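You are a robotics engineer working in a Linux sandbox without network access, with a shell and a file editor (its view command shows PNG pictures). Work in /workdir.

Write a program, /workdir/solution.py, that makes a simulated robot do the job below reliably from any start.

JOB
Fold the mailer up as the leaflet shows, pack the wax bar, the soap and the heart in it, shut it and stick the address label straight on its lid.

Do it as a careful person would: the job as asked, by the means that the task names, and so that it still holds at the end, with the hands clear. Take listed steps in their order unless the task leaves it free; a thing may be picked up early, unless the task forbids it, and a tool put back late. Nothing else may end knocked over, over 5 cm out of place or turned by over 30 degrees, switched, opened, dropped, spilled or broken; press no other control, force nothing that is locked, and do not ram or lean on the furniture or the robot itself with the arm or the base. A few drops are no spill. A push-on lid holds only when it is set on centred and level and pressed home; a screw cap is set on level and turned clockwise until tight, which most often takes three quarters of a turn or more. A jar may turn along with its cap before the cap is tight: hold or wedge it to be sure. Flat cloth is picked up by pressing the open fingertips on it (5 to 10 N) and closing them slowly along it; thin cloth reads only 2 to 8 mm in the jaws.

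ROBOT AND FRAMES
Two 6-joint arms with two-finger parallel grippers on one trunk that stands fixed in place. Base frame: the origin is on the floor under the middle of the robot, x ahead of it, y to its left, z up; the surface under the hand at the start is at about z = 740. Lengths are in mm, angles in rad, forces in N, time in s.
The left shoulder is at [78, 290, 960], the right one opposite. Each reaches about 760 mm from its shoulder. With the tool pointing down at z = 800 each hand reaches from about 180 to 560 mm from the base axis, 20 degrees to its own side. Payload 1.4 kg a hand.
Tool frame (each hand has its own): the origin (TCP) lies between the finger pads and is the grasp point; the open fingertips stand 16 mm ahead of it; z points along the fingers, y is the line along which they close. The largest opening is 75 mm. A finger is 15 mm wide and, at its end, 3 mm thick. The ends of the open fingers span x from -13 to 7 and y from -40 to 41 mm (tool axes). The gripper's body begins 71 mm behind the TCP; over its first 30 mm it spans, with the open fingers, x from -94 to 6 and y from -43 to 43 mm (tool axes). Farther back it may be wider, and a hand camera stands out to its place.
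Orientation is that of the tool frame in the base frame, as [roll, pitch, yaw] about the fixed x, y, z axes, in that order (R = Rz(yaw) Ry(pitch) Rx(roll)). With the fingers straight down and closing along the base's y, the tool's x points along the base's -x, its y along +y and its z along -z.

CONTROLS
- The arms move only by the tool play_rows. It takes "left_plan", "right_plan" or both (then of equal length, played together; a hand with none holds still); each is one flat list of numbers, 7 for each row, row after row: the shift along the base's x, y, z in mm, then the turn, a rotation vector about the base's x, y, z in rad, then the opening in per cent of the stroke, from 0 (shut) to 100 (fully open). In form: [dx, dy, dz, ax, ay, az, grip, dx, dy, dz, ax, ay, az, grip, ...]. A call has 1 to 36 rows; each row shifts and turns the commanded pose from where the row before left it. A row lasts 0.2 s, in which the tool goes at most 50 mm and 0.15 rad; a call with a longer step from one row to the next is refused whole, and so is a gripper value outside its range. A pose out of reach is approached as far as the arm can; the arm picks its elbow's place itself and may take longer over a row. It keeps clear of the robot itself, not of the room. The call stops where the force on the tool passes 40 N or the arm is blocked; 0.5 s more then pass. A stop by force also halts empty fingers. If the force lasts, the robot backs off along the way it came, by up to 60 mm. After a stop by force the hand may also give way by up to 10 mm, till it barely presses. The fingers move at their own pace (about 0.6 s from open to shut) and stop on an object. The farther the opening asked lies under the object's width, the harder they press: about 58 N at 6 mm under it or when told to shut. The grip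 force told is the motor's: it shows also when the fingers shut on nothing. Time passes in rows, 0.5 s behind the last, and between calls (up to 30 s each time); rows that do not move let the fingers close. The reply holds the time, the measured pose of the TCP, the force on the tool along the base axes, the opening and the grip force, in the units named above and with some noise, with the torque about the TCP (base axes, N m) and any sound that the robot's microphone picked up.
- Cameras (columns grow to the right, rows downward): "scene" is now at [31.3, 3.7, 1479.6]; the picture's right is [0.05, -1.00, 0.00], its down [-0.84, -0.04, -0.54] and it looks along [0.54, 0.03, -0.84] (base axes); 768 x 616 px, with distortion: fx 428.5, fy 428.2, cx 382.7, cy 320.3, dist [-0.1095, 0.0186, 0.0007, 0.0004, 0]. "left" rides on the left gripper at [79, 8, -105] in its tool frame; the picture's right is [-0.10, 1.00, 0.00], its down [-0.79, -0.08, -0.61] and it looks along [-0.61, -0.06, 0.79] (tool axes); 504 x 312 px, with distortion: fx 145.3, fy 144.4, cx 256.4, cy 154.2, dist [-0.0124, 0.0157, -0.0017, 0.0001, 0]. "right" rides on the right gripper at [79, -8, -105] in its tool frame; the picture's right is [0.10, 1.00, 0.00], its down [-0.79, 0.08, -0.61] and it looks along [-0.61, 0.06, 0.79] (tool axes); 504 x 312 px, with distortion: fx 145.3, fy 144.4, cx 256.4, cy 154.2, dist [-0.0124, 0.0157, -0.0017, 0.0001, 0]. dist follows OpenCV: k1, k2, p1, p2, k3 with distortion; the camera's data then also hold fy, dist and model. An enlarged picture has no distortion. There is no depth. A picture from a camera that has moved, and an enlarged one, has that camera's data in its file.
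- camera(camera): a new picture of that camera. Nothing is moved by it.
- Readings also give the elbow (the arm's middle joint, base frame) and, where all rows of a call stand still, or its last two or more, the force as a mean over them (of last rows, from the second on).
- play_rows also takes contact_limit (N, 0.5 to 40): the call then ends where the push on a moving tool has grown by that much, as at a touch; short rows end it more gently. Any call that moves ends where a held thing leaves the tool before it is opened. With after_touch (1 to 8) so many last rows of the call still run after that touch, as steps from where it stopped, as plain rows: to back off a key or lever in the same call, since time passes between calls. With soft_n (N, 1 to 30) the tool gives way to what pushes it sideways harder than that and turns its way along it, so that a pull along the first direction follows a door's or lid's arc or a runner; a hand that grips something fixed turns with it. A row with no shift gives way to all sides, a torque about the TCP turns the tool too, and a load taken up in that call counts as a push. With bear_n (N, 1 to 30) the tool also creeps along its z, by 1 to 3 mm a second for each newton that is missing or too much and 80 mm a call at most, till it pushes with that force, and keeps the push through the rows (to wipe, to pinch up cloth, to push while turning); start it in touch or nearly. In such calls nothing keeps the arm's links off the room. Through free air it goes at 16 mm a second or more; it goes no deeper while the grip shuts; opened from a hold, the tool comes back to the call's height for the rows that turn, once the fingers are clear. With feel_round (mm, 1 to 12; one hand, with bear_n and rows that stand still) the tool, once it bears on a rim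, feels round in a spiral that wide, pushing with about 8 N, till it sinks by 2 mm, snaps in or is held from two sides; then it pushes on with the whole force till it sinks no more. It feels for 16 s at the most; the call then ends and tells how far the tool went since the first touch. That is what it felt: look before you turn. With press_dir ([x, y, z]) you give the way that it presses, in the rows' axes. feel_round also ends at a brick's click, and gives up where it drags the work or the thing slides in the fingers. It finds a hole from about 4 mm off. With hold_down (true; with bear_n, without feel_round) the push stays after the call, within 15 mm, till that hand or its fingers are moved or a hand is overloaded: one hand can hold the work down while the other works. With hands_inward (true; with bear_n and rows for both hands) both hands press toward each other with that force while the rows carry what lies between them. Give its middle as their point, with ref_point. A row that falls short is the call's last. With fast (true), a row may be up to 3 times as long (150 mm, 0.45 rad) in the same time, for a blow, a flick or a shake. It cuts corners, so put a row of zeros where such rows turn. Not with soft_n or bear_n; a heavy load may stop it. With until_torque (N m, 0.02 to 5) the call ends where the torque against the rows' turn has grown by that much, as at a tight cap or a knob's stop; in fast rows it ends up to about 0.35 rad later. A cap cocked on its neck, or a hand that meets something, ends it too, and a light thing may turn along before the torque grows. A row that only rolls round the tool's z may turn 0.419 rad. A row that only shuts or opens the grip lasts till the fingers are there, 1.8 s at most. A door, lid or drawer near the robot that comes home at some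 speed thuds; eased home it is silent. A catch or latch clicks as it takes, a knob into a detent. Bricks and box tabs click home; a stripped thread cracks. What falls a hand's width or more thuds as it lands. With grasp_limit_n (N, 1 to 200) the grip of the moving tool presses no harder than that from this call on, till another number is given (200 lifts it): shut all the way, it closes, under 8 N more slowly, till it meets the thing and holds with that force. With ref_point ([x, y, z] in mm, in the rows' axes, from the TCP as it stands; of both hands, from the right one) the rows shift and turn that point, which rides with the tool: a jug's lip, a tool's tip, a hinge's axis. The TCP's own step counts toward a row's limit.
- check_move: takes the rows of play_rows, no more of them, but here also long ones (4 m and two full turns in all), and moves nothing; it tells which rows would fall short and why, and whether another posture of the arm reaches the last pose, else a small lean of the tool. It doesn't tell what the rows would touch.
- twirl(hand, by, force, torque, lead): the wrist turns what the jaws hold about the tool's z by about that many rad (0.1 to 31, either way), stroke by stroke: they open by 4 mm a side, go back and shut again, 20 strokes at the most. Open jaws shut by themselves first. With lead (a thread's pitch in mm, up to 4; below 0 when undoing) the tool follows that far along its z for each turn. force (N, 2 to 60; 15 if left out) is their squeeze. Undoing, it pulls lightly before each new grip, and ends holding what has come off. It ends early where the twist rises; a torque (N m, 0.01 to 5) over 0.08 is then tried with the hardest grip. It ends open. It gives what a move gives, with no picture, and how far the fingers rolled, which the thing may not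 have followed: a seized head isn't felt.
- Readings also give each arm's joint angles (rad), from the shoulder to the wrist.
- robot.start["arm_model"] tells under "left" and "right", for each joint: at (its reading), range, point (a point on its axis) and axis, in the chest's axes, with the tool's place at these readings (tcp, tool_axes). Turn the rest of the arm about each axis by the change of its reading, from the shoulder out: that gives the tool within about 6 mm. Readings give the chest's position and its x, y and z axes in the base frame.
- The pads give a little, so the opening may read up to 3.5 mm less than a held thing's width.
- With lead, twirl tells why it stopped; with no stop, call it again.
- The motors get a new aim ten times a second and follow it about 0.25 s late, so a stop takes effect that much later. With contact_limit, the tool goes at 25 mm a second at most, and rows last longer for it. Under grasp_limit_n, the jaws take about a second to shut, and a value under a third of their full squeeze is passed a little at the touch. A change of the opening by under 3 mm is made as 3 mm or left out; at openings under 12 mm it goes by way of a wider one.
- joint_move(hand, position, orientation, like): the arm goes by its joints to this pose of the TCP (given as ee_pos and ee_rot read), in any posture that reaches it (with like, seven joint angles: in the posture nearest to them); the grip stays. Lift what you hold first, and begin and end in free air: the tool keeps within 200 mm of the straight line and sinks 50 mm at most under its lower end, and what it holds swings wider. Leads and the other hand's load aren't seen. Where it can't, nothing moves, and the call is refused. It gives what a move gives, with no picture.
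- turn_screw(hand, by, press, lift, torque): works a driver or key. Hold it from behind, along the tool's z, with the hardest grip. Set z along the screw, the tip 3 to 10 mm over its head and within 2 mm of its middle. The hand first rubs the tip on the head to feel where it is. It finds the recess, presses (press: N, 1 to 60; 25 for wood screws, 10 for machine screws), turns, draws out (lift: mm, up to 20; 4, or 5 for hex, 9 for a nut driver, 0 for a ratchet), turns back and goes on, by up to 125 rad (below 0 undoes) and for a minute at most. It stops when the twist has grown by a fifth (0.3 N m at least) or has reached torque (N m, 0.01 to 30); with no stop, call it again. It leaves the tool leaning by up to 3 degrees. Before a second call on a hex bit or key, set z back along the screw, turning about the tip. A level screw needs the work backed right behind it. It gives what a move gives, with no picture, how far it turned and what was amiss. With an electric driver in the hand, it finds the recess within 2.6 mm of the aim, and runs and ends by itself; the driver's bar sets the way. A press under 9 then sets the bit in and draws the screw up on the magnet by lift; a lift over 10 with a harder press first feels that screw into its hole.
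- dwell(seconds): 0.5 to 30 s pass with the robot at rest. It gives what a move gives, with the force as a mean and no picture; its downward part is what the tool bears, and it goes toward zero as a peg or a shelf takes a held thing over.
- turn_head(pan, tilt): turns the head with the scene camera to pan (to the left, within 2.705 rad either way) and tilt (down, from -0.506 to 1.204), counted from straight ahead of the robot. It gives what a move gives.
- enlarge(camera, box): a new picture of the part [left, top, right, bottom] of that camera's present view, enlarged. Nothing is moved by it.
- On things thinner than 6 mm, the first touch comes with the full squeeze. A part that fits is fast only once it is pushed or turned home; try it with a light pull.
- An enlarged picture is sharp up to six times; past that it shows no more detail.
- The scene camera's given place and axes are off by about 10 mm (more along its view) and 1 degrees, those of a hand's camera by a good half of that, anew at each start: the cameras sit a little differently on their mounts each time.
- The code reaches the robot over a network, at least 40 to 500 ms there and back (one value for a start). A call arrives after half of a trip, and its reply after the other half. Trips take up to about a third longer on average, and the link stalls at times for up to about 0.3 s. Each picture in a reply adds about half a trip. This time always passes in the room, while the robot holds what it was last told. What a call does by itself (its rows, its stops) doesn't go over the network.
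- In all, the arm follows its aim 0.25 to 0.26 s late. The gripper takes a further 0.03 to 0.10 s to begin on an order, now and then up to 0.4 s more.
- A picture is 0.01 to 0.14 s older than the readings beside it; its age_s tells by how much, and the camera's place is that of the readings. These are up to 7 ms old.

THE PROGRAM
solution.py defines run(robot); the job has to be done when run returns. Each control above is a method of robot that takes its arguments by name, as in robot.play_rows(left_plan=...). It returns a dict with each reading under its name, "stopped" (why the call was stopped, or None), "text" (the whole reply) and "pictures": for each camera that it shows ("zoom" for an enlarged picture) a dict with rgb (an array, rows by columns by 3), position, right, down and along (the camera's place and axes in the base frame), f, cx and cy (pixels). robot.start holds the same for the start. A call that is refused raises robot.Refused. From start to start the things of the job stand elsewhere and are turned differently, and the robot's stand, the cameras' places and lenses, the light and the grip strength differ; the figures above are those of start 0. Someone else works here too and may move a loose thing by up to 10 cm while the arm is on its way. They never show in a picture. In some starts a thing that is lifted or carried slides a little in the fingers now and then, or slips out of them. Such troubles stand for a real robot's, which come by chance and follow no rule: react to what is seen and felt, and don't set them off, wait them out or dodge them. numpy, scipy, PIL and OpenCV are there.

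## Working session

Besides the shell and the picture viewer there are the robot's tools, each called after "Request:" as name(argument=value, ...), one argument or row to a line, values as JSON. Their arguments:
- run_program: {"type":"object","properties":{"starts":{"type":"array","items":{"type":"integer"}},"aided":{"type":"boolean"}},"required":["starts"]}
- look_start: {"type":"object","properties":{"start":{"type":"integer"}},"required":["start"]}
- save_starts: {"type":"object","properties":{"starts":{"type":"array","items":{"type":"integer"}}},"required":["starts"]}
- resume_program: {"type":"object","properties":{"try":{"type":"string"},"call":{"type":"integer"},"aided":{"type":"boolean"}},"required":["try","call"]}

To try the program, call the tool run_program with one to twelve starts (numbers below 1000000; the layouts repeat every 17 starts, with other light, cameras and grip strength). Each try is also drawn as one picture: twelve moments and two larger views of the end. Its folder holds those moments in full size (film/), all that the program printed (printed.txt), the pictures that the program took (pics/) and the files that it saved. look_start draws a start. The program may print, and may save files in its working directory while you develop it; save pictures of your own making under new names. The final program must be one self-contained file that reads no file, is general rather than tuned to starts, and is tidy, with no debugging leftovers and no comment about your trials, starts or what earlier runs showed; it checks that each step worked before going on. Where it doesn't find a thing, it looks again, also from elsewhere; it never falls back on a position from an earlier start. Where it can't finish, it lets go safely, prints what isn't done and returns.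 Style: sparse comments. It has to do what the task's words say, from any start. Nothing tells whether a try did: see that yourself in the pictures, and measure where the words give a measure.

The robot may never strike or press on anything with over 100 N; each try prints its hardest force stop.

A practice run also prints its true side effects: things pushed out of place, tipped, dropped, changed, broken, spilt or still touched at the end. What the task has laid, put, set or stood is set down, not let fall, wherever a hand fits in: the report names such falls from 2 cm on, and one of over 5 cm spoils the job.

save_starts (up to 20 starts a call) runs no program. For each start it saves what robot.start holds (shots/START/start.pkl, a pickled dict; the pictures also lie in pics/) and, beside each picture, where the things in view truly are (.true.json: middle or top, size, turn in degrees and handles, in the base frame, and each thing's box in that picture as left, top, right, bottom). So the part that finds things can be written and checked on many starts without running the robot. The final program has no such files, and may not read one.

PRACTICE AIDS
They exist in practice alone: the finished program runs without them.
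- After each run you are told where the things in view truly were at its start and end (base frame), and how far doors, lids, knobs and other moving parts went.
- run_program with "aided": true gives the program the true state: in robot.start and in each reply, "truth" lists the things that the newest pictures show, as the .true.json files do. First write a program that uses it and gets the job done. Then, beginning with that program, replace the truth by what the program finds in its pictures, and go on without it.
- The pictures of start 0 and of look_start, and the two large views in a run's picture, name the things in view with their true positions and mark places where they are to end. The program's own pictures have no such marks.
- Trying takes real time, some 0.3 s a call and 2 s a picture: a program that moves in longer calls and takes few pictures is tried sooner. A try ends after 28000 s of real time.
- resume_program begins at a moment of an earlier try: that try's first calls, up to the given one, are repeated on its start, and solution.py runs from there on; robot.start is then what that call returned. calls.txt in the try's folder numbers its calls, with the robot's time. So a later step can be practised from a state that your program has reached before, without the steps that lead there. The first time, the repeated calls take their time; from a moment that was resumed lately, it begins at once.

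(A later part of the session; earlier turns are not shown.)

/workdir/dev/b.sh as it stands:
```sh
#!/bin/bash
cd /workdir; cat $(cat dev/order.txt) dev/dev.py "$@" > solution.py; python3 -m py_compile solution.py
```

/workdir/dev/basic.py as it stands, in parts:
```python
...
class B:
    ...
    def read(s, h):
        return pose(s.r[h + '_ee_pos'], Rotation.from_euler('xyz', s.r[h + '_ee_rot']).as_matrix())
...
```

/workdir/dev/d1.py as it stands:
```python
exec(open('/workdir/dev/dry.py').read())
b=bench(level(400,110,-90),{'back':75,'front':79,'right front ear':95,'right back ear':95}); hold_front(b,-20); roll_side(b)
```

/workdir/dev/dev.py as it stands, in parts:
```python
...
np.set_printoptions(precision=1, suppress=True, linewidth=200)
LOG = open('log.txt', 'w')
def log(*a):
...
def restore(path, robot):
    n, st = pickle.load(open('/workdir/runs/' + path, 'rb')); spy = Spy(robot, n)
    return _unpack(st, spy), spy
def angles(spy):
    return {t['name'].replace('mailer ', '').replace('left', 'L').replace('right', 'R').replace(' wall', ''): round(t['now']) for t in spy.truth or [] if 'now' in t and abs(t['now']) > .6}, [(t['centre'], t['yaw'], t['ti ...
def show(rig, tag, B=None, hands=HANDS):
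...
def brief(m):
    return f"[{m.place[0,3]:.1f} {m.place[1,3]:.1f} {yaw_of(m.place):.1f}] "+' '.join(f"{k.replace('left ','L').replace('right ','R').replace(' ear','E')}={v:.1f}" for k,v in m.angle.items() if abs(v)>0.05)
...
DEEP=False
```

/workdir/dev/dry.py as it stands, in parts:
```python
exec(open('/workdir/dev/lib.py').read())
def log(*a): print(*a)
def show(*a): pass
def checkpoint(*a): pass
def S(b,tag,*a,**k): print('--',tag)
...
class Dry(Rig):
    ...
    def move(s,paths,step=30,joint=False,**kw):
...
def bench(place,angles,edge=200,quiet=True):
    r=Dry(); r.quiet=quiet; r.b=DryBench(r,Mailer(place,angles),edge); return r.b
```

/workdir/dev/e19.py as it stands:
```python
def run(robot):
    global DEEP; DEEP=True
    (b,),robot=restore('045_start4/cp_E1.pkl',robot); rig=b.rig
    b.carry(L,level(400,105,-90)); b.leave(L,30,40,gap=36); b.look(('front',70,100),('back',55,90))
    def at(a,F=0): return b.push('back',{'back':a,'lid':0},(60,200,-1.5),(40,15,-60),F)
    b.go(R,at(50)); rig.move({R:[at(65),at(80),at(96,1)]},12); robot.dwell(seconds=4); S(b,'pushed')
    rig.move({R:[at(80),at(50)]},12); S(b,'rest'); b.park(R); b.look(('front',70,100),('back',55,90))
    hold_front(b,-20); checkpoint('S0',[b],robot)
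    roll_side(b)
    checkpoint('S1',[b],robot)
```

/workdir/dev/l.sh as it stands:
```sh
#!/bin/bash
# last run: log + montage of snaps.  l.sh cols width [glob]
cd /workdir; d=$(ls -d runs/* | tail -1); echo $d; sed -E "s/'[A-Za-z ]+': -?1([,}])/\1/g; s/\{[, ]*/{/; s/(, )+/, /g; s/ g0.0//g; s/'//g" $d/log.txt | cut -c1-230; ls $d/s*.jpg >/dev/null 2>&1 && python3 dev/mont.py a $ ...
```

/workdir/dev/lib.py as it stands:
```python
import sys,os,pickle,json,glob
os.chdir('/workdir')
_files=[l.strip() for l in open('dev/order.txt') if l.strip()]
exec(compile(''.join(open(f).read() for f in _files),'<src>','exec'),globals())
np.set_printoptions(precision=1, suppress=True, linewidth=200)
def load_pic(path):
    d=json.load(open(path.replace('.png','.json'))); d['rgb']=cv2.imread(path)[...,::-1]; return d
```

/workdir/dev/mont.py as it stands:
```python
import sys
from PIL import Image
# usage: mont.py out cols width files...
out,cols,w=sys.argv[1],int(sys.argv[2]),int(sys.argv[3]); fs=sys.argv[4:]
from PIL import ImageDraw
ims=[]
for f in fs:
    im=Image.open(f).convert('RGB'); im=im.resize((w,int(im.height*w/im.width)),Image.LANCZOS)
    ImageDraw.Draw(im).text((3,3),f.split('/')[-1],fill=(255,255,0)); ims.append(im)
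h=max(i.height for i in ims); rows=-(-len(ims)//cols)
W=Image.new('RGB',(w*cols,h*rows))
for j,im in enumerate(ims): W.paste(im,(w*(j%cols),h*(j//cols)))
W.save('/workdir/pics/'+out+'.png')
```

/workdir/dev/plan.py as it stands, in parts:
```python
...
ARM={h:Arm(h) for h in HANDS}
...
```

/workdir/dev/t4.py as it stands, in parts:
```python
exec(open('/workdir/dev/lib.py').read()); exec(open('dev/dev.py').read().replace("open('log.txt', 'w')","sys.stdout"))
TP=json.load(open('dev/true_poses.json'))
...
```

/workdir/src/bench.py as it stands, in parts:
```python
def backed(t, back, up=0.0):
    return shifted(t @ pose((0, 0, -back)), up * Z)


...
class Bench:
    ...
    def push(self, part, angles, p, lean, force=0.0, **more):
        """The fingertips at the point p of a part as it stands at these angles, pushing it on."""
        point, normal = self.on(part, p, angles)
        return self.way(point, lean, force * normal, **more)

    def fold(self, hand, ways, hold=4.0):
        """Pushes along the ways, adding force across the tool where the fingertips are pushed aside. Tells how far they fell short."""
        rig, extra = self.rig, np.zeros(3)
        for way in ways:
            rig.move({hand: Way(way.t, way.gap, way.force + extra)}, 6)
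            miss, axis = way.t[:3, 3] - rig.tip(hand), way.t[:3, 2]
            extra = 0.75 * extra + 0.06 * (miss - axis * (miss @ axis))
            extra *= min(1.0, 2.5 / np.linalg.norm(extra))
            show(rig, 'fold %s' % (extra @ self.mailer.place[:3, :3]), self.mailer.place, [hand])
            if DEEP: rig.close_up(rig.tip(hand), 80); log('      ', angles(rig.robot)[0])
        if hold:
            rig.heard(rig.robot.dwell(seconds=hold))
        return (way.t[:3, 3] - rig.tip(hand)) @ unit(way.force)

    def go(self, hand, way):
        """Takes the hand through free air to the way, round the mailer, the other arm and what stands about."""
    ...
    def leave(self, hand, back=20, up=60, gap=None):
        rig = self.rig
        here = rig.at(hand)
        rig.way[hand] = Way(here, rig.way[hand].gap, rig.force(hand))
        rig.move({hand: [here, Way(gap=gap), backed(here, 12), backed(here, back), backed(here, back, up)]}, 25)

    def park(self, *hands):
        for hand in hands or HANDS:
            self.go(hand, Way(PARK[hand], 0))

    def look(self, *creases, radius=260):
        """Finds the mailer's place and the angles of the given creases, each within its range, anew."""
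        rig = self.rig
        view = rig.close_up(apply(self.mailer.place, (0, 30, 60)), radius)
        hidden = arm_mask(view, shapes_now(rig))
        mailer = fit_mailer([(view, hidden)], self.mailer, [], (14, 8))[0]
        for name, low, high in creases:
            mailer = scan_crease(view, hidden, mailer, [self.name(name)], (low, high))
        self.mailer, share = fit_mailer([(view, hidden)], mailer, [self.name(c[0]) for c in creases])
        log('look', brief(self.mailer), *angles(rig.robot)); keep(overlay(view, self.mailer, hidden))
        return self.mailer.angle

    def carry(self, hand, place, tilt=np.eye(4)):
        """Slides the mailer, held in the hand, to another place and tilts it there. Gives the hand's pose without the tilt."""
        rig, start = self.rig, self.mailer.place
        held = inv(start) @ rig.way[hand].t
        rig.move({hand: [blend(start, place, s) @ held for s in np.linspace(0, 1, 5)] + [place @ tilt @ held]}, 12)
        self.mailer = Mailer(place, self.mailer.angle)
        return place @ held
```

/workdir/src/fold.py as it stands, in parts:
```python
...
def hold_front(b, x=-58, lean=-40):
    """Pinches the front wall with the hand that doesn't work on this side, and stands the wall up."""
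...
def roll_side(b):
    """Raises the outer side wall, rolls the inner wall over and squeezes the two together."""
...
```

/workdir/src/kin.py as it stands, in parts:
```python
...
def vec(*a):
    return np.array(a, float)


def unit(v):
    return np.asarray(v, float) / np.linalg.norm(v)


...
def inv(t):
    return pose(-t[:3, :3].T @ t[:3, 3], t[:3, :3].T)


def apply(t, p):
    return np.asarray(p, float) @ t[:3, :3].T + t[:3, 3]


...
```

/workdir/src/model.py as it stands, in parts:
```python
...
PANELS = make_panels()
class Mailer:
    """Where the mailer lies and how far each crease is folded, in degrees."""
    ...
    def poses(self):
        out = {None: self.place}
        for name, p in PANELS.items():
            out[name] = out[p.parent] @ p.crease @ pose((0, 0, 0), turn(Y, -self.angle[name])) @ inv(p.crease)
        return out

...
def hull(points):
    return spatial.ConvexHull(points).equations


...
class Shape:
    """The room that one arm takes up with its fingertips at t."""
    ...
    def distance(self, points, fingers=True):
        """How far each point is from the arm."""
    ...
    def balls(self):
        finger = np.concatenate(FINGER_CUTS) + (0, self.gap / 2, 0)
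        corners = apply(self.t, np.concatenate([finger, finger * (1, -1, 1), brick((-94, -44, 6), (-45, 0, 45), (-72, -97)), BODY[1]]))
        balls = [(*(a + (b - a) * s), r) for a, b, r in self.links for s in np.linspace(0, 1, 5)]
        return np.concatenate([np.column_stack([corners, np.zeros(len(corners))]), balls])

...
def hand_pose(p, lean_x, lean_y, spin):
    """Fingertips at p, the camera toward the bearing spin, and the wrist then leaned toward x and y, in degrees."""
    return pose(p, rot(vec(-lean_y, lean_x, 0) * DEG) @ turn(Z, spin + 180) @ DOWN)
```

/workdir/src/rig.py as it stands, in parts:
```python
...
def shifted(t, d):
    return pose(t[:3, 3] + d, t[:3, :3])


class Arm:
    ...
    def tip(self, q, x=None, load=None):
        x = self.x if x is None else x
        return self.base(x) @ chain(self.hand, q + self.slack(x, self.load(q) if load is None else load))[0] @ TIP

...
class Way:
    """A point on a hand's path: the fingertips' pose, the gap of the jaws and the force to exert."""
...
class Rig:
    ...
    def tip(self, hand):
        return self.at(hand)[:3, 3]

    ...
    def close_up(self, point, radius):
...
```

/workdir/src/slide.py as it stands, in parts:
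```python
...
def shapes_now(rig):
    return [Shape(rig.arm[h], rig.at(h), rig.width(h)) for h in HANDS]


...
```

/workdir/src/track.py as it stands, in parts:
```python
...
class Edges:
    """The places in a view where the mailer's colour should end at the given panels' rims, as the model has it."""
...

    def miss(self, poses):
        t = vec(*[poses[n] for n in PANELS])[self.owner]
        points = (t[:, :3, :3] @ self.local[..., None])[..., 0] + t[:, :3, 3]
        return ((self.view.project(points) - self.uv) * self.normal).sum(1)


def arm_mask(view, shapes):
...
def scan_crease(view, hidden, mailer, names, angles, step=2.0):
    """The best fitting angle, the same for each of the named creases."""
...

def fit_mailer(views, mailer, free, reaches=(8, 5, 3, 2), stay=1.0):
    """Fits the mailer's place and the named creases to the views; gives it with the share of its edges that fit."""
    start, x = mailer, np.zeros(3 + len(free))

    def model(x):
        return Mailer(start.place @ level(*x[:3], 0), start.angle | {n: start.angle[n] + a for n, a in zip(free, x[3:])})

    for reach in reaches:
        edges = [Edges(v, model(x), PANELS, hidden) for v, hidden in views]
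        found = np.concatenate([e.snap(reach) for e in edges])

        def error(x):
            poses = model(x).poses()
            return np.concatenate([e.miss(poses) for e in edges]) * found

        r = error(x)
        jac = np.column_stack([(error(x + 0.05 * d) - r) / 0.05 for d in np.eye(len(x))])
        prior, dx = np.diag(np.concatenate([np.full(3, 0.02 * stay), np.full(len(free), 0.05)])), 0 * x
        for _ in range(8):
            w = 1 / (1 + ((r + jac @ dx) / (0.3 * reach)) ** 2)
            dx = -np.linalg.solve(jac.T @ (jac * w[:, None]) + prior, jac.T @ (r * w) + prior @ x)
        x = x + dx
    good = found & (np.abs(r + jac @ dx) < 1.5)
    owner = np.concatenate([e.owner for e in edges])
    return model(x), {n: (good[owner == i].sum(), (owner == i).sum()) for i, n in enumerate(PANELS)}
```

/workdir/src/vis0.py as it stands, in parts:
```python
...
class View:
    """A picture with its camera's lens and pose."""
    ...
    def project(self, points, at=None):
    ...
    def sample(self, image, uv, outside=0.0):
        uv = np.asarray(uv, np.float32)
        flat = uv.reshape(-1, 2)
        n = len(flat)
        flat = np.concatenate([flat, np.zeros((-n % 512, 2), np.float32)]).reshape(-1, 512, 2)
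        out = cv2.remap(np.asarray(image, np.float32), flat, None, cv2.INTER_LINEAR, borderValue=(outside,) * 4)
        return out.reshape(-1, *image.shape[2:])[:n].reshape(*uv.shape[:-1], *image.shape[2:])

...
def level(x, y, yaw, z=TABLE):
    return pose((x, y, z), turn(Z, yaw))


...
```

```bash
cd /workdir; cat > dev/p6.py <<'E'
exec(open('/workdir/dev/plan.py').read())
B=level(400,110,-90)
a=Shape(ARM[L],B@hand_pose(vec(-20,-61,38),-40,0,180)); c=Shape(ARM[R],B@hand_pose(vec(95,-35,16),0,0,-90),20)
for u,v in ((a,c),(c,a)):
    b=v.balls(); d=u.distance(b[:,:3])-b[:,3]; k=d.argsort()[:3]; print(k,len(b),d[k],apply(inv(B),b[k,:3]),b[k,3])
for s in (a,c): print([apply(inv(B),l[0]) for l in s.links])
E
python3 dev/p6.py
```

```text
[73 74 72] 86 [-20.3 -11.6 -10.9] [[ 95.    9.  235.3]
 [ 95.    9.  253.8]
 [ 95.    9.  216.8]] [43. 43. 43.]
[15 14 34] 86 [36.6 36.6 36.6] [[ 13.4 -37.  144.4]
 [ 13.4 -61.  144.4]
 [ 13.4 -61.  144.4]] [0. 0. 0.]
[array([-57. , -61. , 150.5]), array([-103.5,  -61. ,  205.9]), array([-108.3,  -78.2,  277.7]), array([-155.6, -235.7,  469. ])]
[array([ 95.,   9., 126.]), array([ 95. ,   9. , 198.3]), array([ 95. ,   9. , 272.3]), array([ 250.9, -163.8,  369.7])]
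```

```bash
cd /workdir; python3 - <<'E'
s=open('/workdir/src/model.py').read()
s=s.replace('''    return spatial.ConvexHull(points).equations
''','''    """Planes that bound the points: the hull's faces, and more that cut its sharp corners."""
    ways = vec(*[unit(d) for d in np.mgrid[-1:2, -1:2, -1:2].reshape(3, -1).T if d.any()])
    planes = np.concatenate([spatial.ConvexHull(points).equations, np.column_stack([ways, -(points @ ways.T).max(0)])])
    return np.unique(planes.round(4), axis=0)
''')
open('/workdir/src/model.py','w').write(s)
E
python3 dev/d1.py | cut -c1-120; dev/b.sh dev/e19.py
```

```text
L[-20 -66  38] q[ 20  13 146  -5  56 -67]  L:front -4
L[-20 -61  38] q[ 18  18 136   9  53 -68]  L:front -8
L[-20 -61  64] q[ 18  13 135  15  53 -68]  L:front -3
go right 2 0.0
R[258 -38  40] q[  1  40 116  23  35   1] J R feeder -8
R[248 -38   7] q[  2  46 116  14  36   4]  R feeder -27
R[210 -38   6] q[  9  45 118   4  36  14]  R feeder -18
-- under
L[-20 -61  38] q[ 18  18 136   9  53 -68]  L:front -4
L[-20 -61  38] q[ 18  18 136   9  53 -68]  L:front -4
-- down
R[205 -35  27] q[  9  43 118   6  34  15]  R feeder -10, R:right inner -4, L:front -4
R[195 -35  54] q[ 10  38 119   8  35  18]  R:right inner -5, L:front -4
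R[178 -35  77] q[ 15  32 117  14  42  22]  R:right inner -6, L:front -4
R[156 -35  95] q[ 20  29 112  20  49  27]  L:front -4, R:right inner -2
R[132 -35 104] q[ 25  29 107  25  56  31]  L:front -4, R:right inner -1
R[114 -35 103] q[ 29  31 102  30  61  34]  L:front -4, R:right inner -2
R[113 -35  98] q[31 32 99 33 65 34]  L:front -4, R:right inner -1
-- up
R[106 -35  93] q[32 34 97 34 67 35]  L:front -4
R[ 96 -35  88] q[34 36 94 35 69 37]  L:front -4
R[ 89 -35  81] q[35 38 92 36 71 38]  L:front -4
-- 150
R[ 84 -35  72] q[36 40 90 37 72 39]  L:front -4
R[ 82 -35  62] q[37 42 88 37 74 39]  L:front -4
R[ 80 -35  53] q[39 44 85 40 77 40]  L:front -4
-- 195
R[ 80 -35  45] q[39 46 82 43 80 40]  L:front -4
R[ 83 -35  37] q[40 48 79 45 82 41]  L:front -4
R[ 86 -35  31] q[41 51 75 49 86 41]  L:front -4
-- 240
R[ 95 -35  16] q[42 55 71 54 90 42]  R:right inner -8, L:front -4, R:right top -3, R:right outer -3, R:right back ear -2
-- in
R[ 95 -35  16] q[42 55 71 54 90 42]  R:right outer -10, R:right inner -10, R:right top -10, R:right front ear -9, R:righ
-- squeezed
R[ 95 -35  16] q[42 55 71 54 90 42]  R:right outer -10, R:right inner -10, R:right top -10, R:right front ear -9, R:righ
R[ 95 -35  16] q[42 55 71 54 90 42]  R:right inner -6, L:front -4, R:right top -1, R:right outer -1, R:right back ear -0
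R[ 95 -35  28] q[42 54 71 55 90 42]  R:right inner -5, L:front -4
R[ 95 -35  86] q[42 50 65 65 90 42]  L:front -4
R[ 95 -35 106] q[42 49 62 69 90 42]  L:front -4
-- off
```

```bash
cd /workdir; sed -i 's/level(400,105,-90)/level(395,130,-90)/' dev/e19.py; dev/b.sh dev/e19.py
```

```text
(no output)
```

Request:
resume_program(
  try="runs/045_start4",
  call=192,
  aided=true,
)

```text
start 4: the program ran to its end; ended at 385 s after 63 calls; force stops 0; side effects: order box front is still touched; picture: runs/046_start4/film.png
truly, at the start (base frame, mm): mailer middle [386.0, -65.0, 741.0], turned -15.0 degrees; wax bar middle [228.0, 450.0, 748.0], turned -87.0 degrees; mailer inside top [387.0, -61.0, 743.0], turned -15.0 degrees; soap middle [506.0, 306.0, 748.0], turned 0.0 degrees; heart middle [272.0, 283.0, 748.0], turned 176.0 degrees; address label middle [385.0, -379.0, 815.0], turned -63.0 degrees; mailer front wall middle [364.0, -153.0, 741.0], turned to 0.0 degrees (shut 90.0, open 0.0); mailer left lid wing middle [325.0, 137.0, 741.0], turned to 0.0 degrees (shut 90.0, open 0.0); mailer left front ear middle [247.0, -121.0, 741.0], turned to -0.0 degrees (shut 90.0, open 0.0); mailer left outer wall middle [261.0, -33.0, 741.0], turned to -0.0 degrees (shut 90.0, open 0.0); mailer tuck flap middle [453.0, 191.0, 741.0], turned to -0.0 degrees (shut 90.0, open 0.0); mailer left wall top middle [227.0, -24.0, 741.0], turned to 0.0 degrees (shut 90.0, open 0.0); mailer lid middle [431.0, 109.0, 741.0], turned to -0.0 degrees (shut 90.0, open 0.0); mailer back wall middle [409.0, 23.0, 741.0], turned to -0.0 degrees (shut 90.0, open 0.0); mailer left inner wall middle [194.0, -15.0, 741.0], turned to 0.0 degrees (shut 90.0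, open 0.0); mailer left back ear middle [291.0, 52.0, 741.0], turned to 0.0 degrees (shut 90.0, open 0.0)
truly, at the end (base frame, mm): mailer middle [392.0, 165.0, 742.0], turned -85.0 degrees; wax bar middle [228.0, 450.0, 748.0], turned -87.0 degrees; mailer inside top [395.0, 165.0, 743.0], turned -85.0 degrees; soap middle [506.0, 306.0, 748.0], turned 0.0 degrees; heart middle [272.0, 283.0, 748.0], turned 176.0 degrees; address label middle [385.0, -379.0, 815.0], turned -63.0 degrees; mailer front wall middle [331.0, 160.0, 773.0], turned to 87.4 degrees (shut 90.0, open 0.0); mailer right front ear middle [366.0, 70.0, 773.0], turned to 94.8 degrees (shut 90.0, open 0.0); mailer right wall top middle [406.0, 1.0, 742.0], turned to 0.0 degrees (shut 90.0, open 0.0); mailer right outer wall middle [403.0, 35.0, 742.0], turned to 0.4 degrees (shut 90.0, open 0.0); mailer right back ear middle [446.0, 76.0, 779.0], turned to 93.9 degrees (shut 90.0, open 0.0); mailer right inner wall middle [409.0, -33.0, 742.0], turned to 0.0 degrees (shut 90.0, open 0.0); mailer back wall middle [462.0, 171.0, 771.0], turned to 67.8 degrees (shut 90.0, open 0.0); mailer right lid wing middle [505.0, 64.0, 854.0], turned to 0.5 degrees (shut 90.0, open 0.0); mailer left front ear middle [320.0, 280.0, 772.0], turned to -1.2 degrees (shut 90.0, open 0.0); mailer left outer wall middle [380.0, 294.0, 742.0], turned to 0.1 degrees (shut 90.0, open 0.0)
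truly, parts that move: mailer front wall turns from 90 (shut) to 0 (open) degrees: 0 at the start, 0 to 88 on the way, 87.4 at the end; mailer left lid wing turns from 90 (shut) to 0 (open) degrees: 0 at the start, 0 to 0 on the way, 0 at the end; mailer left front ear turns from 90 (shut) to 0 (open) degrees: -0 at the start, -1.2 to -0 on the way, -1.2 at the end; mailer left outer wall turns from 90 (shut) to 0 (open) degrees: -0 at the start, -0 to 0.7 on the way, 0.1 at the end; mailer tuck flap turns from 90 (shut) to 0 (open) degrees: -0 at the start, -0 to 0.3 on the way, 0.3 at the end; mailer left wall top turns from 90 (shut) to 0 (open) degrees: 0 at the start, 0 to 0 on the way, 0 at the end; mailer lid turns from 90 (shut) to 0 (open) degrees: -0 at the start, -0 to 0.5 on the way, 0.2 at the end; mailer back wall turns from 90 (shut) to 0 (open) degrees: -0 at the start, -0 to 75 on the way, 67.8 at the end
```

```bash
cd /workdir; dev/l.sh 5 360
```

```text
runs/046_start4
look [395.8 126.1 -90.5] front=79.5 back=66.3 lid=-0.4 tuck=-0.4 RfrontE=95.1 RbackE=92.0 {front: 80, back: 65, R front ear: 95} [([405.0, 128.0, 741.0], -90.0, 0)]
198 pushed L[-77.8 -62.7 100.9] e[0.  0.4 0.2] f[ 0.2  0.1 -0.1] g35.9 R[ 68.6  25.7 102.6] e[  8.6 -21.4 -39.3] f[6.  1.1 6.9]
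199   snap 1  {R back ear: 94, front: 80, R front ear: 95} [([391.0, 167.0, 741.0], -83.0, 0)]
200 rest L[-77.7 -62.1 101. ] e[0.1 1.  0.3] f[ 0.1 -0.  -0. ] g35.9 R[98.6 71.6 86.5] e[ 38.6 -80.2 -21. ] f[ 2.6 -1.9  1.5]
201   snap 2  {R back ear: 94, front: 80, R front ear: 95, back: 68} [([391.0, 167.0, 741.0], -83.0, 0)]
look [389.5 111.0 -86.1] front=74.3 back=88.8 lid=-0.4 tuck=-0.4 RfrontE=95.1 RbackE=92.0 {front: 80, back: 68, R front ear: 95} [([391.0, 167.0, 741.0], -83.0, 0)]
CHECKPOINT S0 call 207 t 343.7
210 under L[-19.5 -60.8  64.7] e[0.5 0.1 0.4] f[ 0.   0.  -0.1] g2.7 R[210.  -38.1   4.8] e[ 0.  -0.1 -1.2] f[-0.1  0.5 -0. ]
211   snap 4  {front: 73, R front ear: 95, R back ear: 94, back: 68} [([394.0, 162.0, 756.0], -85.0, 14)]
212 down L[-21.8 -63.3  35.8] e[-1.8 -2.4 -2.5] f[ -0.8  -0.4 -10.7] g2.7 R[210.1 -38.2   4.8] e[ 0.1 -0.2 -1.2] f[-0.2  0.5 -0. ]
213   snap 5  {front: 87, R front ear: 95, R back ear: 94, back: 68, } [([392.0, 165.0, 741.0], -85.0, 0)]
214 fold [ 0.3 -0.2 -0.5] R[199.2 -31.9  35.1] e[-5.8  3.1  8.1] f[ 1.1 -0.3  0.4]
       {front: 87, R front ear: 95, R back ear: 94, back: 68, }
216 fold [ 0.4 -0.  -0.6] R[190.5 -36.8  57.1] e[-4.2 -1.8  3.3] f[1.1 0.1 0.6]
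       {front: 87, R front ear: 95, R back ear: 94, back: 68, }
218 fold [ 0.5 -0.2 -0.7] R[173.5 -32.8  80. ] e[-4.4  2.2  3.1] f[0.6 0.1 0.3]
       {front: 87, R front ear: 95, R back ear: 94, back: 68, }
220 fold [ 0.6 -0.1 -0.7] R[151.3 -35.3  96.4] e[-4.3 -0.3  1.4] f[0.5 0.2 0.4]
       {front: 87, R front ear: 95, R back ear: 94, back: 68, }
222 fold [ 0.6 -0.  -0.6] R[128.8 -35.9 104.7] e[-3.5 -0.9  0.4] f[0.2 0.1 0.2] g7.9
       {front: 87, R front ear: 95, R back ear: 94, back: 68, }
224 fold [ 0.6 -0.1 -0.6] R[109.3 -34.2 102.5] e[-4.3  0.8 -0.3] f[ 0.5 -0.   0.2] g30.0
       {front: 87, R front ear: 95, R back ear: 94, back: 68, }
226 fold [ 1.1 -0.1 -0.8] R[ 99.7 -34.7  98.9] e[-13.    0.3   1.3] f[0.3 0.2 0.2] g52.9
       {front: 87, R front ear: 95, R back ear: 94, back: 68, }
227 up L[-21.7 -64.1  35.8] e[-1.7 -3.2 -2.5] f[ -0.9  -0.4 -10.7] g2.7 R[ 99.7 -34.7  98.9] e[-13.    0.3   1.3] f[0.3 0.2 0.2] g52.9
228   snap 6  {front: 87, R front ear: 95, R back ear: 94, back: 68, } [([392.0, 165.0, 741.0], -85.0, 0)]
229 fold [ 0.6  0.1 -0.3] R[ 93.4 -36.   93. ] e[-12.2  -1.   -0.1] f[0.3 0.1 0.2] g60.0
       {front: 87, R front ear: 95, R back ear: 94, back: 68, }
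231 fold [ 0.5  0.1 -0.2] R[ 91.7 -36.6  80.1] e[-4.8 -1.6 -7.9] f[0.4 0.2 0.4] g60.0
       {front: 87, R front ear: 95, R back ear: 94, back: 68, }
233 fold [ 0.1  0.3 -0.1] R[ 89.4 -37.9  69.1] e[  0.2  -2.9 -11.6] f[ 0.4 -0.   0.5] g60.0
       {front: 87, R front ear: 95, R back ear: 94, back: 68, }
234 150 L[-21.7 -64.1  35.8] e[-1.7 -3.2 -2.5] f[ -0.9  -0.4 -10.7] g2.7 R[ 89.4 -37.9  69.1] e[  0.2  -2.9 -11.6] f[ 0.4 -0.   0.5] g60.0
235   snap 7  {front: 87, R front ear: 95, R back ear: 94, back: 68, } [([392.0, 165.0, 741.0], -85.0, 0)]
236 fold [-0.4  0.2  0.2] R[ 86.6 -38.9  59.8] e[  2.5  -3.9 -11.9] f[0.3 0.1 0.5] g60.0
       {front: 87, R front ear: 95, R back ear: 94, back: 68, }
238 fold [-0.7  0.3  0.3] R[ 85.1 -36.4  51.3] e[  3.3  -1.4 -10.5] f[0.2 0.2 0.3] g60.0
       {front: 87, R front ear: 95, R back ear: 94, back: 68, }
240 fold [-0.9  0.2  0.3] R[ 84.8 -35.9  45.6] e[ 5.1 -0.9 -7.5] f[-0.2  0.2 -0.3] g54.0
       {front: 87, R front ear: 95, R back ear: 94, back: 68, }
241 195 L[-21.7 -64.1  35.8] e[-1.7 -3.2 -2.5] f[ -0.9  -0.4 -10.7] g2.7 R[ 84.8 -35.9  45.6] e[ 5.1 -0.9 -7.5] f[-0.2  0.2 -0.3] g54.0
242   snap 8  {front: 87, R front ear: 95, R back ear: 94, back: 68, } [([392.0, 165.0, 741.0], -85.0, 0)]
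243 fold [-0.8  0.2  0.2] R[ 93.  -38.3  34.7] e[12.6 -3.3 -9.9] f[-0.1  0.1 -0. ] g51.0
       {front: 87, R front ear: 95, R back ear: 94, back: 68, }
245 fold [-1.2  0.2  0.3] R[ 92.3 -36.3  30.6] e[ 8.9 -1.3 -6.4] f[ 0.1  0.1 -0.1] g44.1
       {front: 87, R front ear: 95, R back ear: 94, back: 68, }
247 fold [-1.4  0.2  0.2] R[ 93.6 -34.7  27. ] e[ 7.2  0.3 -4.3] f[ 0.1 -0.1  0.1] g34.2
       {front: 87, R front ear: 95, R back ear: 94, back: 68, }
248 240 L[-21.8 -64.1  35.8] e[-1.8 -3.2 -2.5] f[ -0.9  -0.4 -10.7] g2.7 R[ 93.6 -34.7  27. ] e[ 7.2  0.3 -4.3] f[ 0.1 -0.1  0.1] g34.2
249   snap 9  {front: 87, R front ear: 95, R back ear: 94, back: 68, } [([392.0, 165.0, 741.0], -85.0, 0)]
CHECKPOINT over call 249 t 378.8
250 in L[-21.7 -64.1  35.8] e[-1.7 -3.2 -2.5] f[ -0.9  -0.4 -10.7] g2.7 R[ 94.2 -35.4  16.3] e[-0.8 -0.4  0.3] f[-0.3  0.3 -0.3] g20.4
251   snap 10  {front: 87, R front ear: 95, R back ear: 94, back: 68, } [([392.0, 165.0, 741.0], -85.0, 0)]
252 squeezed L[-21.7 -64.1  35.8] e[-1.7 -3.2 -2.5] f[ -0.9  -0.4 -10.7] g2.7 R[ 94.  -34.5  14.3] e[-1.   0.5 -1.7] f[0.1 0.  0.5]
253   snap 11  {front: 87, R front ear: 95, R back ear: 94, back: 68, } [([392.0, 165.0, 741.0], -85.0, 0)]
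254 off L[-21.7 -64.1  35.8] e[-1.7 -3.2 -2.5] f[ -0.9  -0.4 -10.7] g2.7 R[ 94.9 -33.2 102.8] e[ 1.   1.3 -1.5] f[-0.  -0.   0.4] g24.0
255   snap 12  {front: 87, R front ear: 95, R back ear: 94, back: 68, } [([392.0, 165.0, 742.0], -85.0, 0)]
CHECKPOINT S1 call 255 t 384.8
```

View /workdir/pics/a.png

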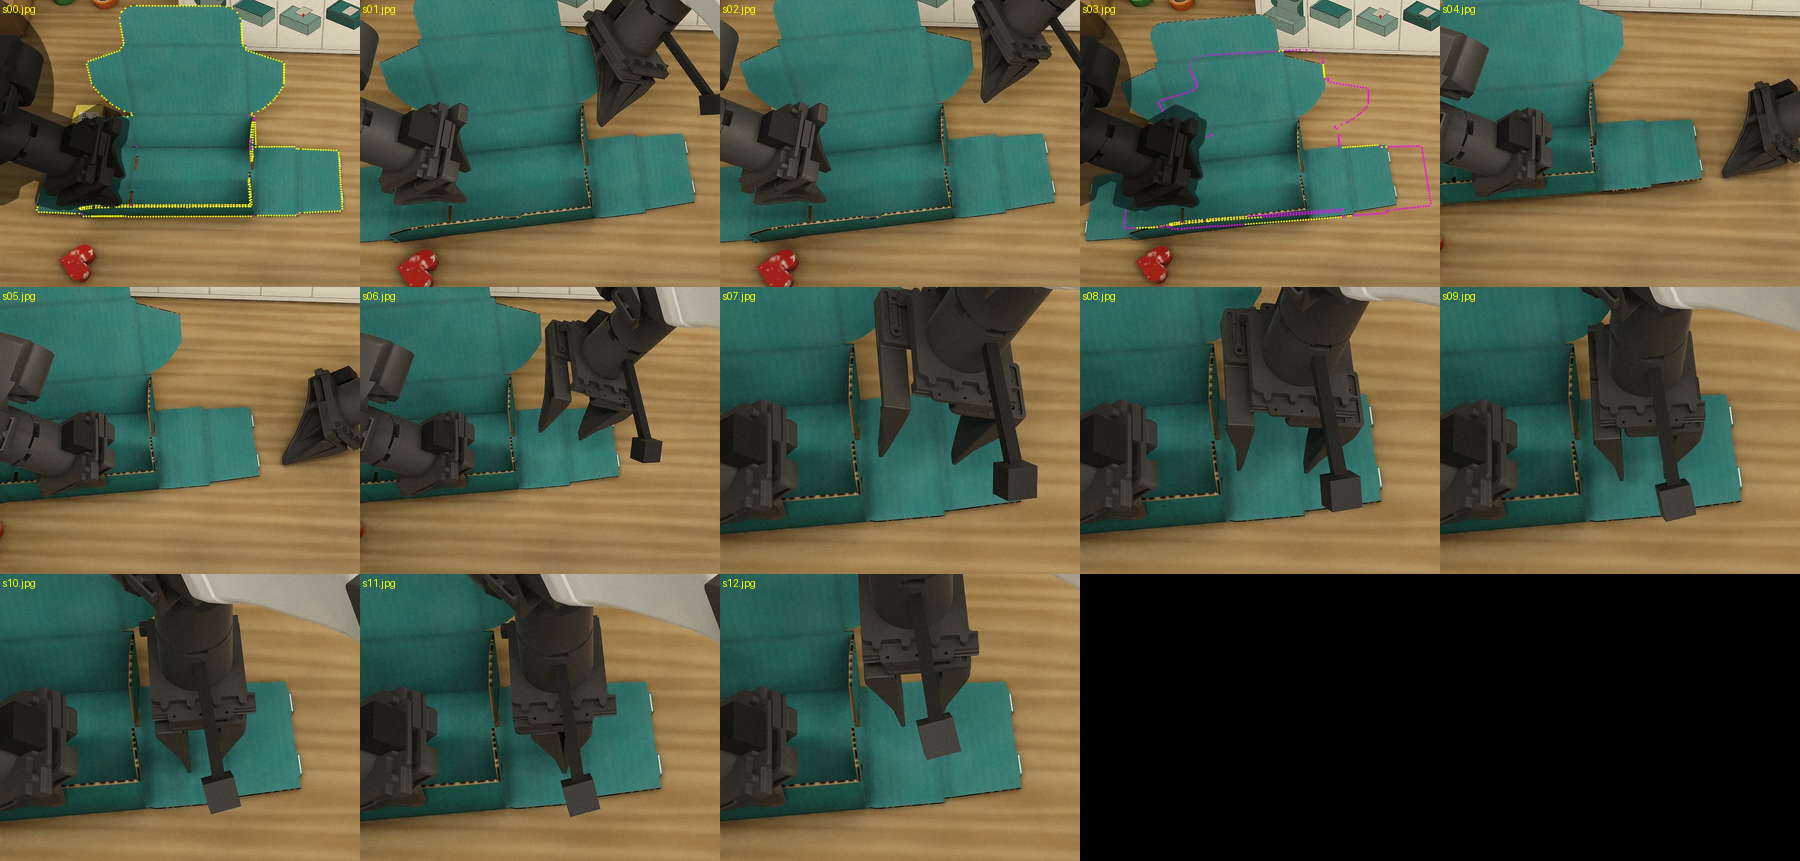

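```bash
cd /workdir; python3 - <<'E'
s=open('src/track.py').read()
s=s.replace('''def fit_mailer(''','''def search_mailer(view, hidden, mailer, reach=112):
    """Where the mailer's outline fits best, far round its last place."""
    teal = cv2.blur(np.clip((view.hue - 0.03) / 0.09, 0, 1), (5, 5))
    shifts = np.mgrid[-reach:reach + 1:7, -reach:reach + 1:7, :1].reshape(3, -1).T
    best = (-1, mailer)
    for yaw in range(-30, 31, 5):
        turned = Mailer(mailer.place @ level(0, 0, yaw, 0), mailer.angle)
        e = Edges(view, turned, PANELS, 0 * hidden)
        uv, normal = view.project(e.points(turned.poses())[::3] + shifts[:, None]), 8 * e.normal[::3]
        score = (view.sample(teal, uv - normal) - view.sample(teal, uv + normal)).sum(1)
        best = max(best, (score.max(), Mailer(shifted(turned.place, shifts[score.argmax()]), mailer.angle)), key=lambda b: b[0])
    return best[1]


def fit_mailer(''')
s=s.replace('''    def miss(self, poses):
        t = vec(*[poses[n] for n in PANELS])[self.owner]
        points = (t[:, :3, :3] @ self.local[..., None])[..., 0] + t[:, :3, 3]
        return ((self.view.project(points) - self.uv) * self.normal).sum(1)
''','''    def points(self, poses):
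        t = vec(*[poses[n] for n in PANELS])[self.owner]
        return (t[:, :3, :3] @ self.local[..., None])[..., 0] + t[:, :3, 3]

    def miss(self, poses):
        return ((self.view.project(self.points(poses)) - self.uv) * self.normal).sum(1)
''')
s=s.replace('''    good = found & (np.abs(r + jac @ dx) < 1.5)
    owner = np.concatenate([e.owner for e in edges])
    return model(x), {n: (good[owner == i].sum(), (owner == i).sum()) for i, n in enumerate(PANELS)}
''','''    return model(x), (found & (np.abs(r + jac @ dx) < 1.5)).sum() / max(len(found), 50)
''')
open('src/track.py','w').write(s)
s=open('src/bench.py').read()
a=s.index('        mailer = fit_mailer([(view, hidden)], self.mailer, [], (14, 8))[0]'); b=s.index("        log('look'")
s=s[:a]+'''
        def fit(mailer):
            mailer = fit_mailer([(view, hidden)], mailer, [], (14, 8))[0]
            for name, low, high in creases:
                mailer = scan_crease(view, hidden, mailer, [self.name(name)], (low, high))
            return fit_mailer([(view, hidden)], mailer, [self.name(c[0]) for c in creases])

        best = fit(self.mailer)
        if best[1] < 0.7:
            best = max(best, fit(search_mailer(view, hidden, self.mailer)), key=lambda b: b[1])
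        self.mailer, share = best
'''+s[b:]
s=s.replace("log('look', brief","log('look', share, brief")
open('src/bench.py','w').write(s)
E
cat > dev/t7.py <<'E'
exec(open('/workdir/dev/lib.py').read())
exec(open('/workdir/dev/dev.py').read().replace("open('log.txt', 'w')","sys.stdout"))
import time
class Rb: start={}; Refused=Exception
(b,),r=restore('046_start4/cp_S0.pkl',Rb())
fs=sorted(glob.glob('runs/046_start4/pics/*zoom*.png')); f=fs[-10]; print(f)
v=View(load_pic(f)); v.pose=b.rig.scene.pose
hidden=0*arm_mask(v,shapes_now(b.rig)); m=Mailer(level(395,126,-90),b.mailer.angle|{'back':66,'front':80})
t=time.time(); print(fit_mailer([(v,hidden)],m,['front','back'])[1])
m=search_mailer(v,hidden,m); print(brief(m),time.time()-t)
m,sh=fit_mailer([(v,hidden)],m,['front','back'],(14,8,5,3,2)); print(brief(m),sh,time.time()-t)
E
python3 dev/t7.py
cat > dev/d1.py <<'E'
exec(open('/workdir/dev/dry.py').read())
b=bench(level(400,45,-90),{'back':66,'front':79,'right front ear':95,'right back ear':95},quiet=False); hold_front(b); rig=b.rig
def at(a,F=0): return b.push('back',{'back':a},(115,185,-1.5),(55,10,-60),F)
b.go(R,Way(backed(at(55).t,40),0)); rig.move({R:[at(55),at(65),at(80),at(96,1)]},12)
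E
python3 dev/d1.py
```

```text
runs/046_start4/pics/283_zoom.png
0.2795031055900621
[395.0 168.0 -90.0] front=80.0 back=66.0 lid=-0.4 tuck=-0.4 RfrontE=95.1 RbackE=92.0 0.9182300567626953
[382.4 164.7 -85.9] front=87.3 back=69.0 lid=-0.4 tuck=-0.4 RfrontE=95.1 RbackE=92.0 0.40718562874251496 1.110466480255127
L[-74 -70  91] q[ 22   2 142   9  57 -64] J 
L[-58 -66  38] q[ 25  15 144  -8  58 -61]  
L[-58 -66  38] q[ 25  15 144  -8  58 -61]  L:front -4
L[-58 -61  38] q[ 23  19 135   5  54 -62]  L:front -8
R[148 140 125] q[  7  80  14  91  34 -26] J R room -18, L:front -4
R[115 134 103] q[ 10  82  14  84  34 -20]  R room -34, R:right wing -7, L:front -4
R[115 115 114] q[ 11  80  14  85  34 -19]  R room -21, R:right wing -8, L:front -4
R[115  84 125] q[ 11  60  53  66  34 -18]  R:right wing -8, L:front -4
R[115  49 127] q[ 12  49  72  56  34 -17]  R:right wing -5, L:front -4
```

```bash
cd /workdir; cat > dev/e19.py <<'E'
def run(robot):
    global DEEP
    (b,),robot=restore('045_start4/cp_E1.pkl',robot); rig=b.rig
    def at(a,F=0): return b.push('back',{'back':a},(72,98,-4),(58,8,-70),F)
    b.go(R,Way(backed(at(45).t,50),0)); rig.move({R:[at(45),at(65),at(80,.5),at(96,2)]},10); robot.dwell(seconds=4); S(b,'pushed')
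    rig.move({R:[at(80),at(55),backed(at(55).t,50)]},12); b.park(R)
    b.carry(L,level(395,130,-90)); b.leave(L,30,40,gap=36); b.look(('front',70,100),('back',55,90))
    hold_front(b,-20); checkpoint('S0',[b],robot); DEEP=True
    roll_side(b)
    checkpoint('S1',[b],robot)
E
cat > dev/d1.py <<'E'
exec(open('/workdir/dev/dry.py').read())
b=bench(level(400,45,-90),{'back':66,'front':79,'right front ear':95,'right back ear':95},quiet=True); hold_front(b); rig=b.rig
def at(a,F=0): return b.push('back',{'back':a},(72,98,-4),(58,8,-70),F)
b.go(R,Way(backed(at(45).t,50),0)); rig.move({R:[at(45),at(65),at(80,.5),at(96,2)]},10)
E
python3 dev/d1.py
python3 - <<'E'
s=open('/workdir/dev/dev.py').read()
s=s.replace("""def angles(spy):
    return {t['name'].replace('mailer ', '').replace('left', 'L').replace('right', 'R').replace(' wall', ''): round(t['now']) for t in spy.truth or [] if 'now' in t and abs(t['now']) > .6}, [(t['centre'], t['yaw'], t['tilt']) for t in spy.truth or [] if t['name'] == 'mailer']""",
"""_last = {}
def angles(spy):
    now = {t['name'].replace('mailer ', '').replace('left ', 'L').replace('right ', 'R').replace(' wall', '').replace(' ear', 'E').replace('wall ',''): round(t['now']) for t in spy.truth or [] if 'now' in t}
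    now |= {'@': (*[round(c) for c in t['centre']], round(t['yaw']), t['tilt']) for t in spy.truth or [] if t['name'] == 'mailer'}
    out = ' '.join(f'{k}={v}' for k, v in now.items() if (v != _last.get(k) if k == '@' else abs(v - _last.get(k, 0)) > 1))
    _last.update({k: v for k, v in now.items() if k == '@' or abs(v - _last.get(k, 0)) > 1})
    return [out]""")
open('/workdir/dev/dev.py','w').write(s)
s=open('/workdir/src/bench.py').read()
s=s.replace("""            show(rig, 'fold %s' % (extra @ self.mailer.place[:3, :3]), self.mailer.place, [hand])
            if DEEP: rig.close_up(rig.tip(hand), 80); log('      ', angles(rig.robot)[0])
""","""            if DEEP: rig.close_up(rig.tip(hand), 80); show(rig, 'fold ' + angles(rig.robot)[0], self.mailer.place, [hand])
""")
open('/workdir/src/bench.py','w').write(s)
E
dev/b.sh dev/e19.py
```

```text
L[-58 -66  38] q[ 25  15 144  -8  58 -61]  L:front -4
L[-58 -61  38] q[ 23  19 135   5  54 -62]  L:front -8
R[114  96  51] q[10 68 56 53 31 -8] J L:front -4, R:right wing -3
R[72 90 25] q[15 70 59 40 32  1]  R:right wing -29, R:lid -8, R:right back ear -7, R:back -7, L:front -4
R[72 80 34] q[15 66 65 37 32  1]  R:right wing -24, R:back -7, R:right back ear -7, L:front -4, R:lid -0
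R[72 71 39] q[15 63 70 35 32  2]  R:right wing -21, R:back -6, R:right back ear -5, L:front -4
R[72 60 41] q[16 61 75 32 32  3]  R:right wing -13, L:front -4, R:right back ear -3, R:back -2
```

Request:
resume_program(
  try="runs/045_start4",
  call=192,
  aided=true,
)

```text
start 4: the program ran to its end; ended at 381 s after 61 calls; force stops 0; side effects: order box front is still touched; picture: runs/047_start4/film.png
truly, at the start (base frame, mm): mailer middle [386.0, -65.0, 741.0], turned -15.0 degrees; wax bar middle [228.0, 450.0, 748.0], turned -87.0 degrees; mailer inside top [387.0, -61.0, 743.0], turned -15.0 degrees; soap middle [506.0, 306.0, 748.0], turned 0.0 degrees; heart middle [272.0, 283.0, 748.0], turned 176.0 degrees; address label middle [385.0, -379.0, 815.0], turned -63.0 degrees; mailer front wall middle [364.0, -153.0, 741.0], turned to 0.0 degrees (shut 90.0, open 0.0); mailer left lid wing middle [325.0, 137.0, 741.0], turned to 0.0 degrees (shut 90.0, open 0.0); mailer left front ear middle [247.0, -121.0, 741.0], turned to -0.0 degrees (shut 90.0, open 0.0); mailer left outer wall middle [261.0, -33.0, 741.0], turned to -0.0 degrees (shut 90.0, open 0.0); mailer tuck flap middle [453.0, 191.0, 741.0], turned to -0.0 degrees (shut 90.0, open 0.0); mailer left wall top middle [227.0, -24.0, 741.0], turned to 0.0 degrees (shut 90.0, open 0.0); mailer lid middle [431.0, 109.0, 741.0], turned to -0.0 degrees (shut 90.0, open 0.0); mailer back wall middle [409.0, 23.0, 741.0], turned to -0.0 degrees (shut 90.0, open 0.0); mailer left inner wall middle [194.0, -15.0, 741.0], turned to 0.0 degrees (shut 90.0, open 0.0); mailer left back ear middle [291.0, 52.0, 741.0], turned to 0.0 degrees (shut 90.0, open 0.0)
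truly, at the end (base frame, mm): mailer middle [405.0, 132.0, 743.0], turned -89.0 degrees; wax bar middle [228.0, 450.0, 748.0], turned -87.0 degrees; mailer inside top [409.0, 132.0, 744.0], turned -89.0 degrees; soap middle [506.0, 306.0, 748.0], turned 0.0 degrees; heart middle [272.0, 283.0, 748.0], turned 176.0 degrees; address label middle [385.0, -379.0, 815.0], turned -63.0 degrees; mailer front wall middle [344.0, 132.0, 774.0], turned to 86.6 degrees (shut 90.0, open 0.0); mailer right inner wall middle [406.0, 19.0, 818.0], turned to 60.6 degrees (shut 90.0, open 0.0); mailer right front ear middle [371.0, 40.0, 775.0], turned to 95.0 degrees (shut 90.0, open 0.0); mailer right wall top middle [407.0, -5.0, 796.0], turned to 31.6 degrees (shut 90.0, open 0.0); mailer left front ear middle [342.0, 253.0, 772.0], turned to -1.2 degrees (shut 90.0, open 0.0); mailer right outer wall middle [406.0, 14.0, 768.0], turned to 51.0 degrees (shut 90.0, open 0.0); mailer right back ear middle [448.0, 38.0, 780.0], turned to 89.3 degrees (shut 90.0, open 0.0); mailer left outer wall middle [403.0, 262.0, 742.0], turned to 0.8 degrees (shut 90.0, open 0.0); mailer right lid wing middle [501.0, 24.0, 859.0], turned to 1.2 degrees (shut 90.0, open 0.0); mailer back wall middle [473.0, 133.0, 773.0], turned to 73.4 degrees (shut 90.0, open 0.0)
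truly, parts that move: mailer front wall turns from 90 (shut) to 0 (open) degrees: 0 at the start, 0 to 92.1 on the way, 86.6 at the end; mailer left lid wing turns from 90 (shut) to 0 (open) degrees: 0 at the start, 0 to 0 on the way, 0 at the end; mailer left front ear turns from 90 (shut) to 0 (open) degrees: -0 at the start, -1.2 to -0 on the way, -1.2 at the end; mailer left outer wall turns from 90 (shut) to 0 (open) degrees: -0 at the start, -0 to 1 on the way, 0.8 at the end; mailer tuck flap turns from 90 (shut) to 0 (open) degrees: -0 at the start, -0 to -0 on the way, -0 at the end; mailer left wall top turns from 90 (shut) to 0 (open) degrees: 0 at the start, 0 to 0 on the way, 0 at the end; mailer lid turns from 90 (shut) to 0 (open) degrees: -0 at the start, -0 to 0.4 on the way, 0.3 at the end; mailer back wall turns from 90 (shut) to 0 (open) degrees: -0 at the start, -0 to 92.3 on the way, 73.4 at the end
```

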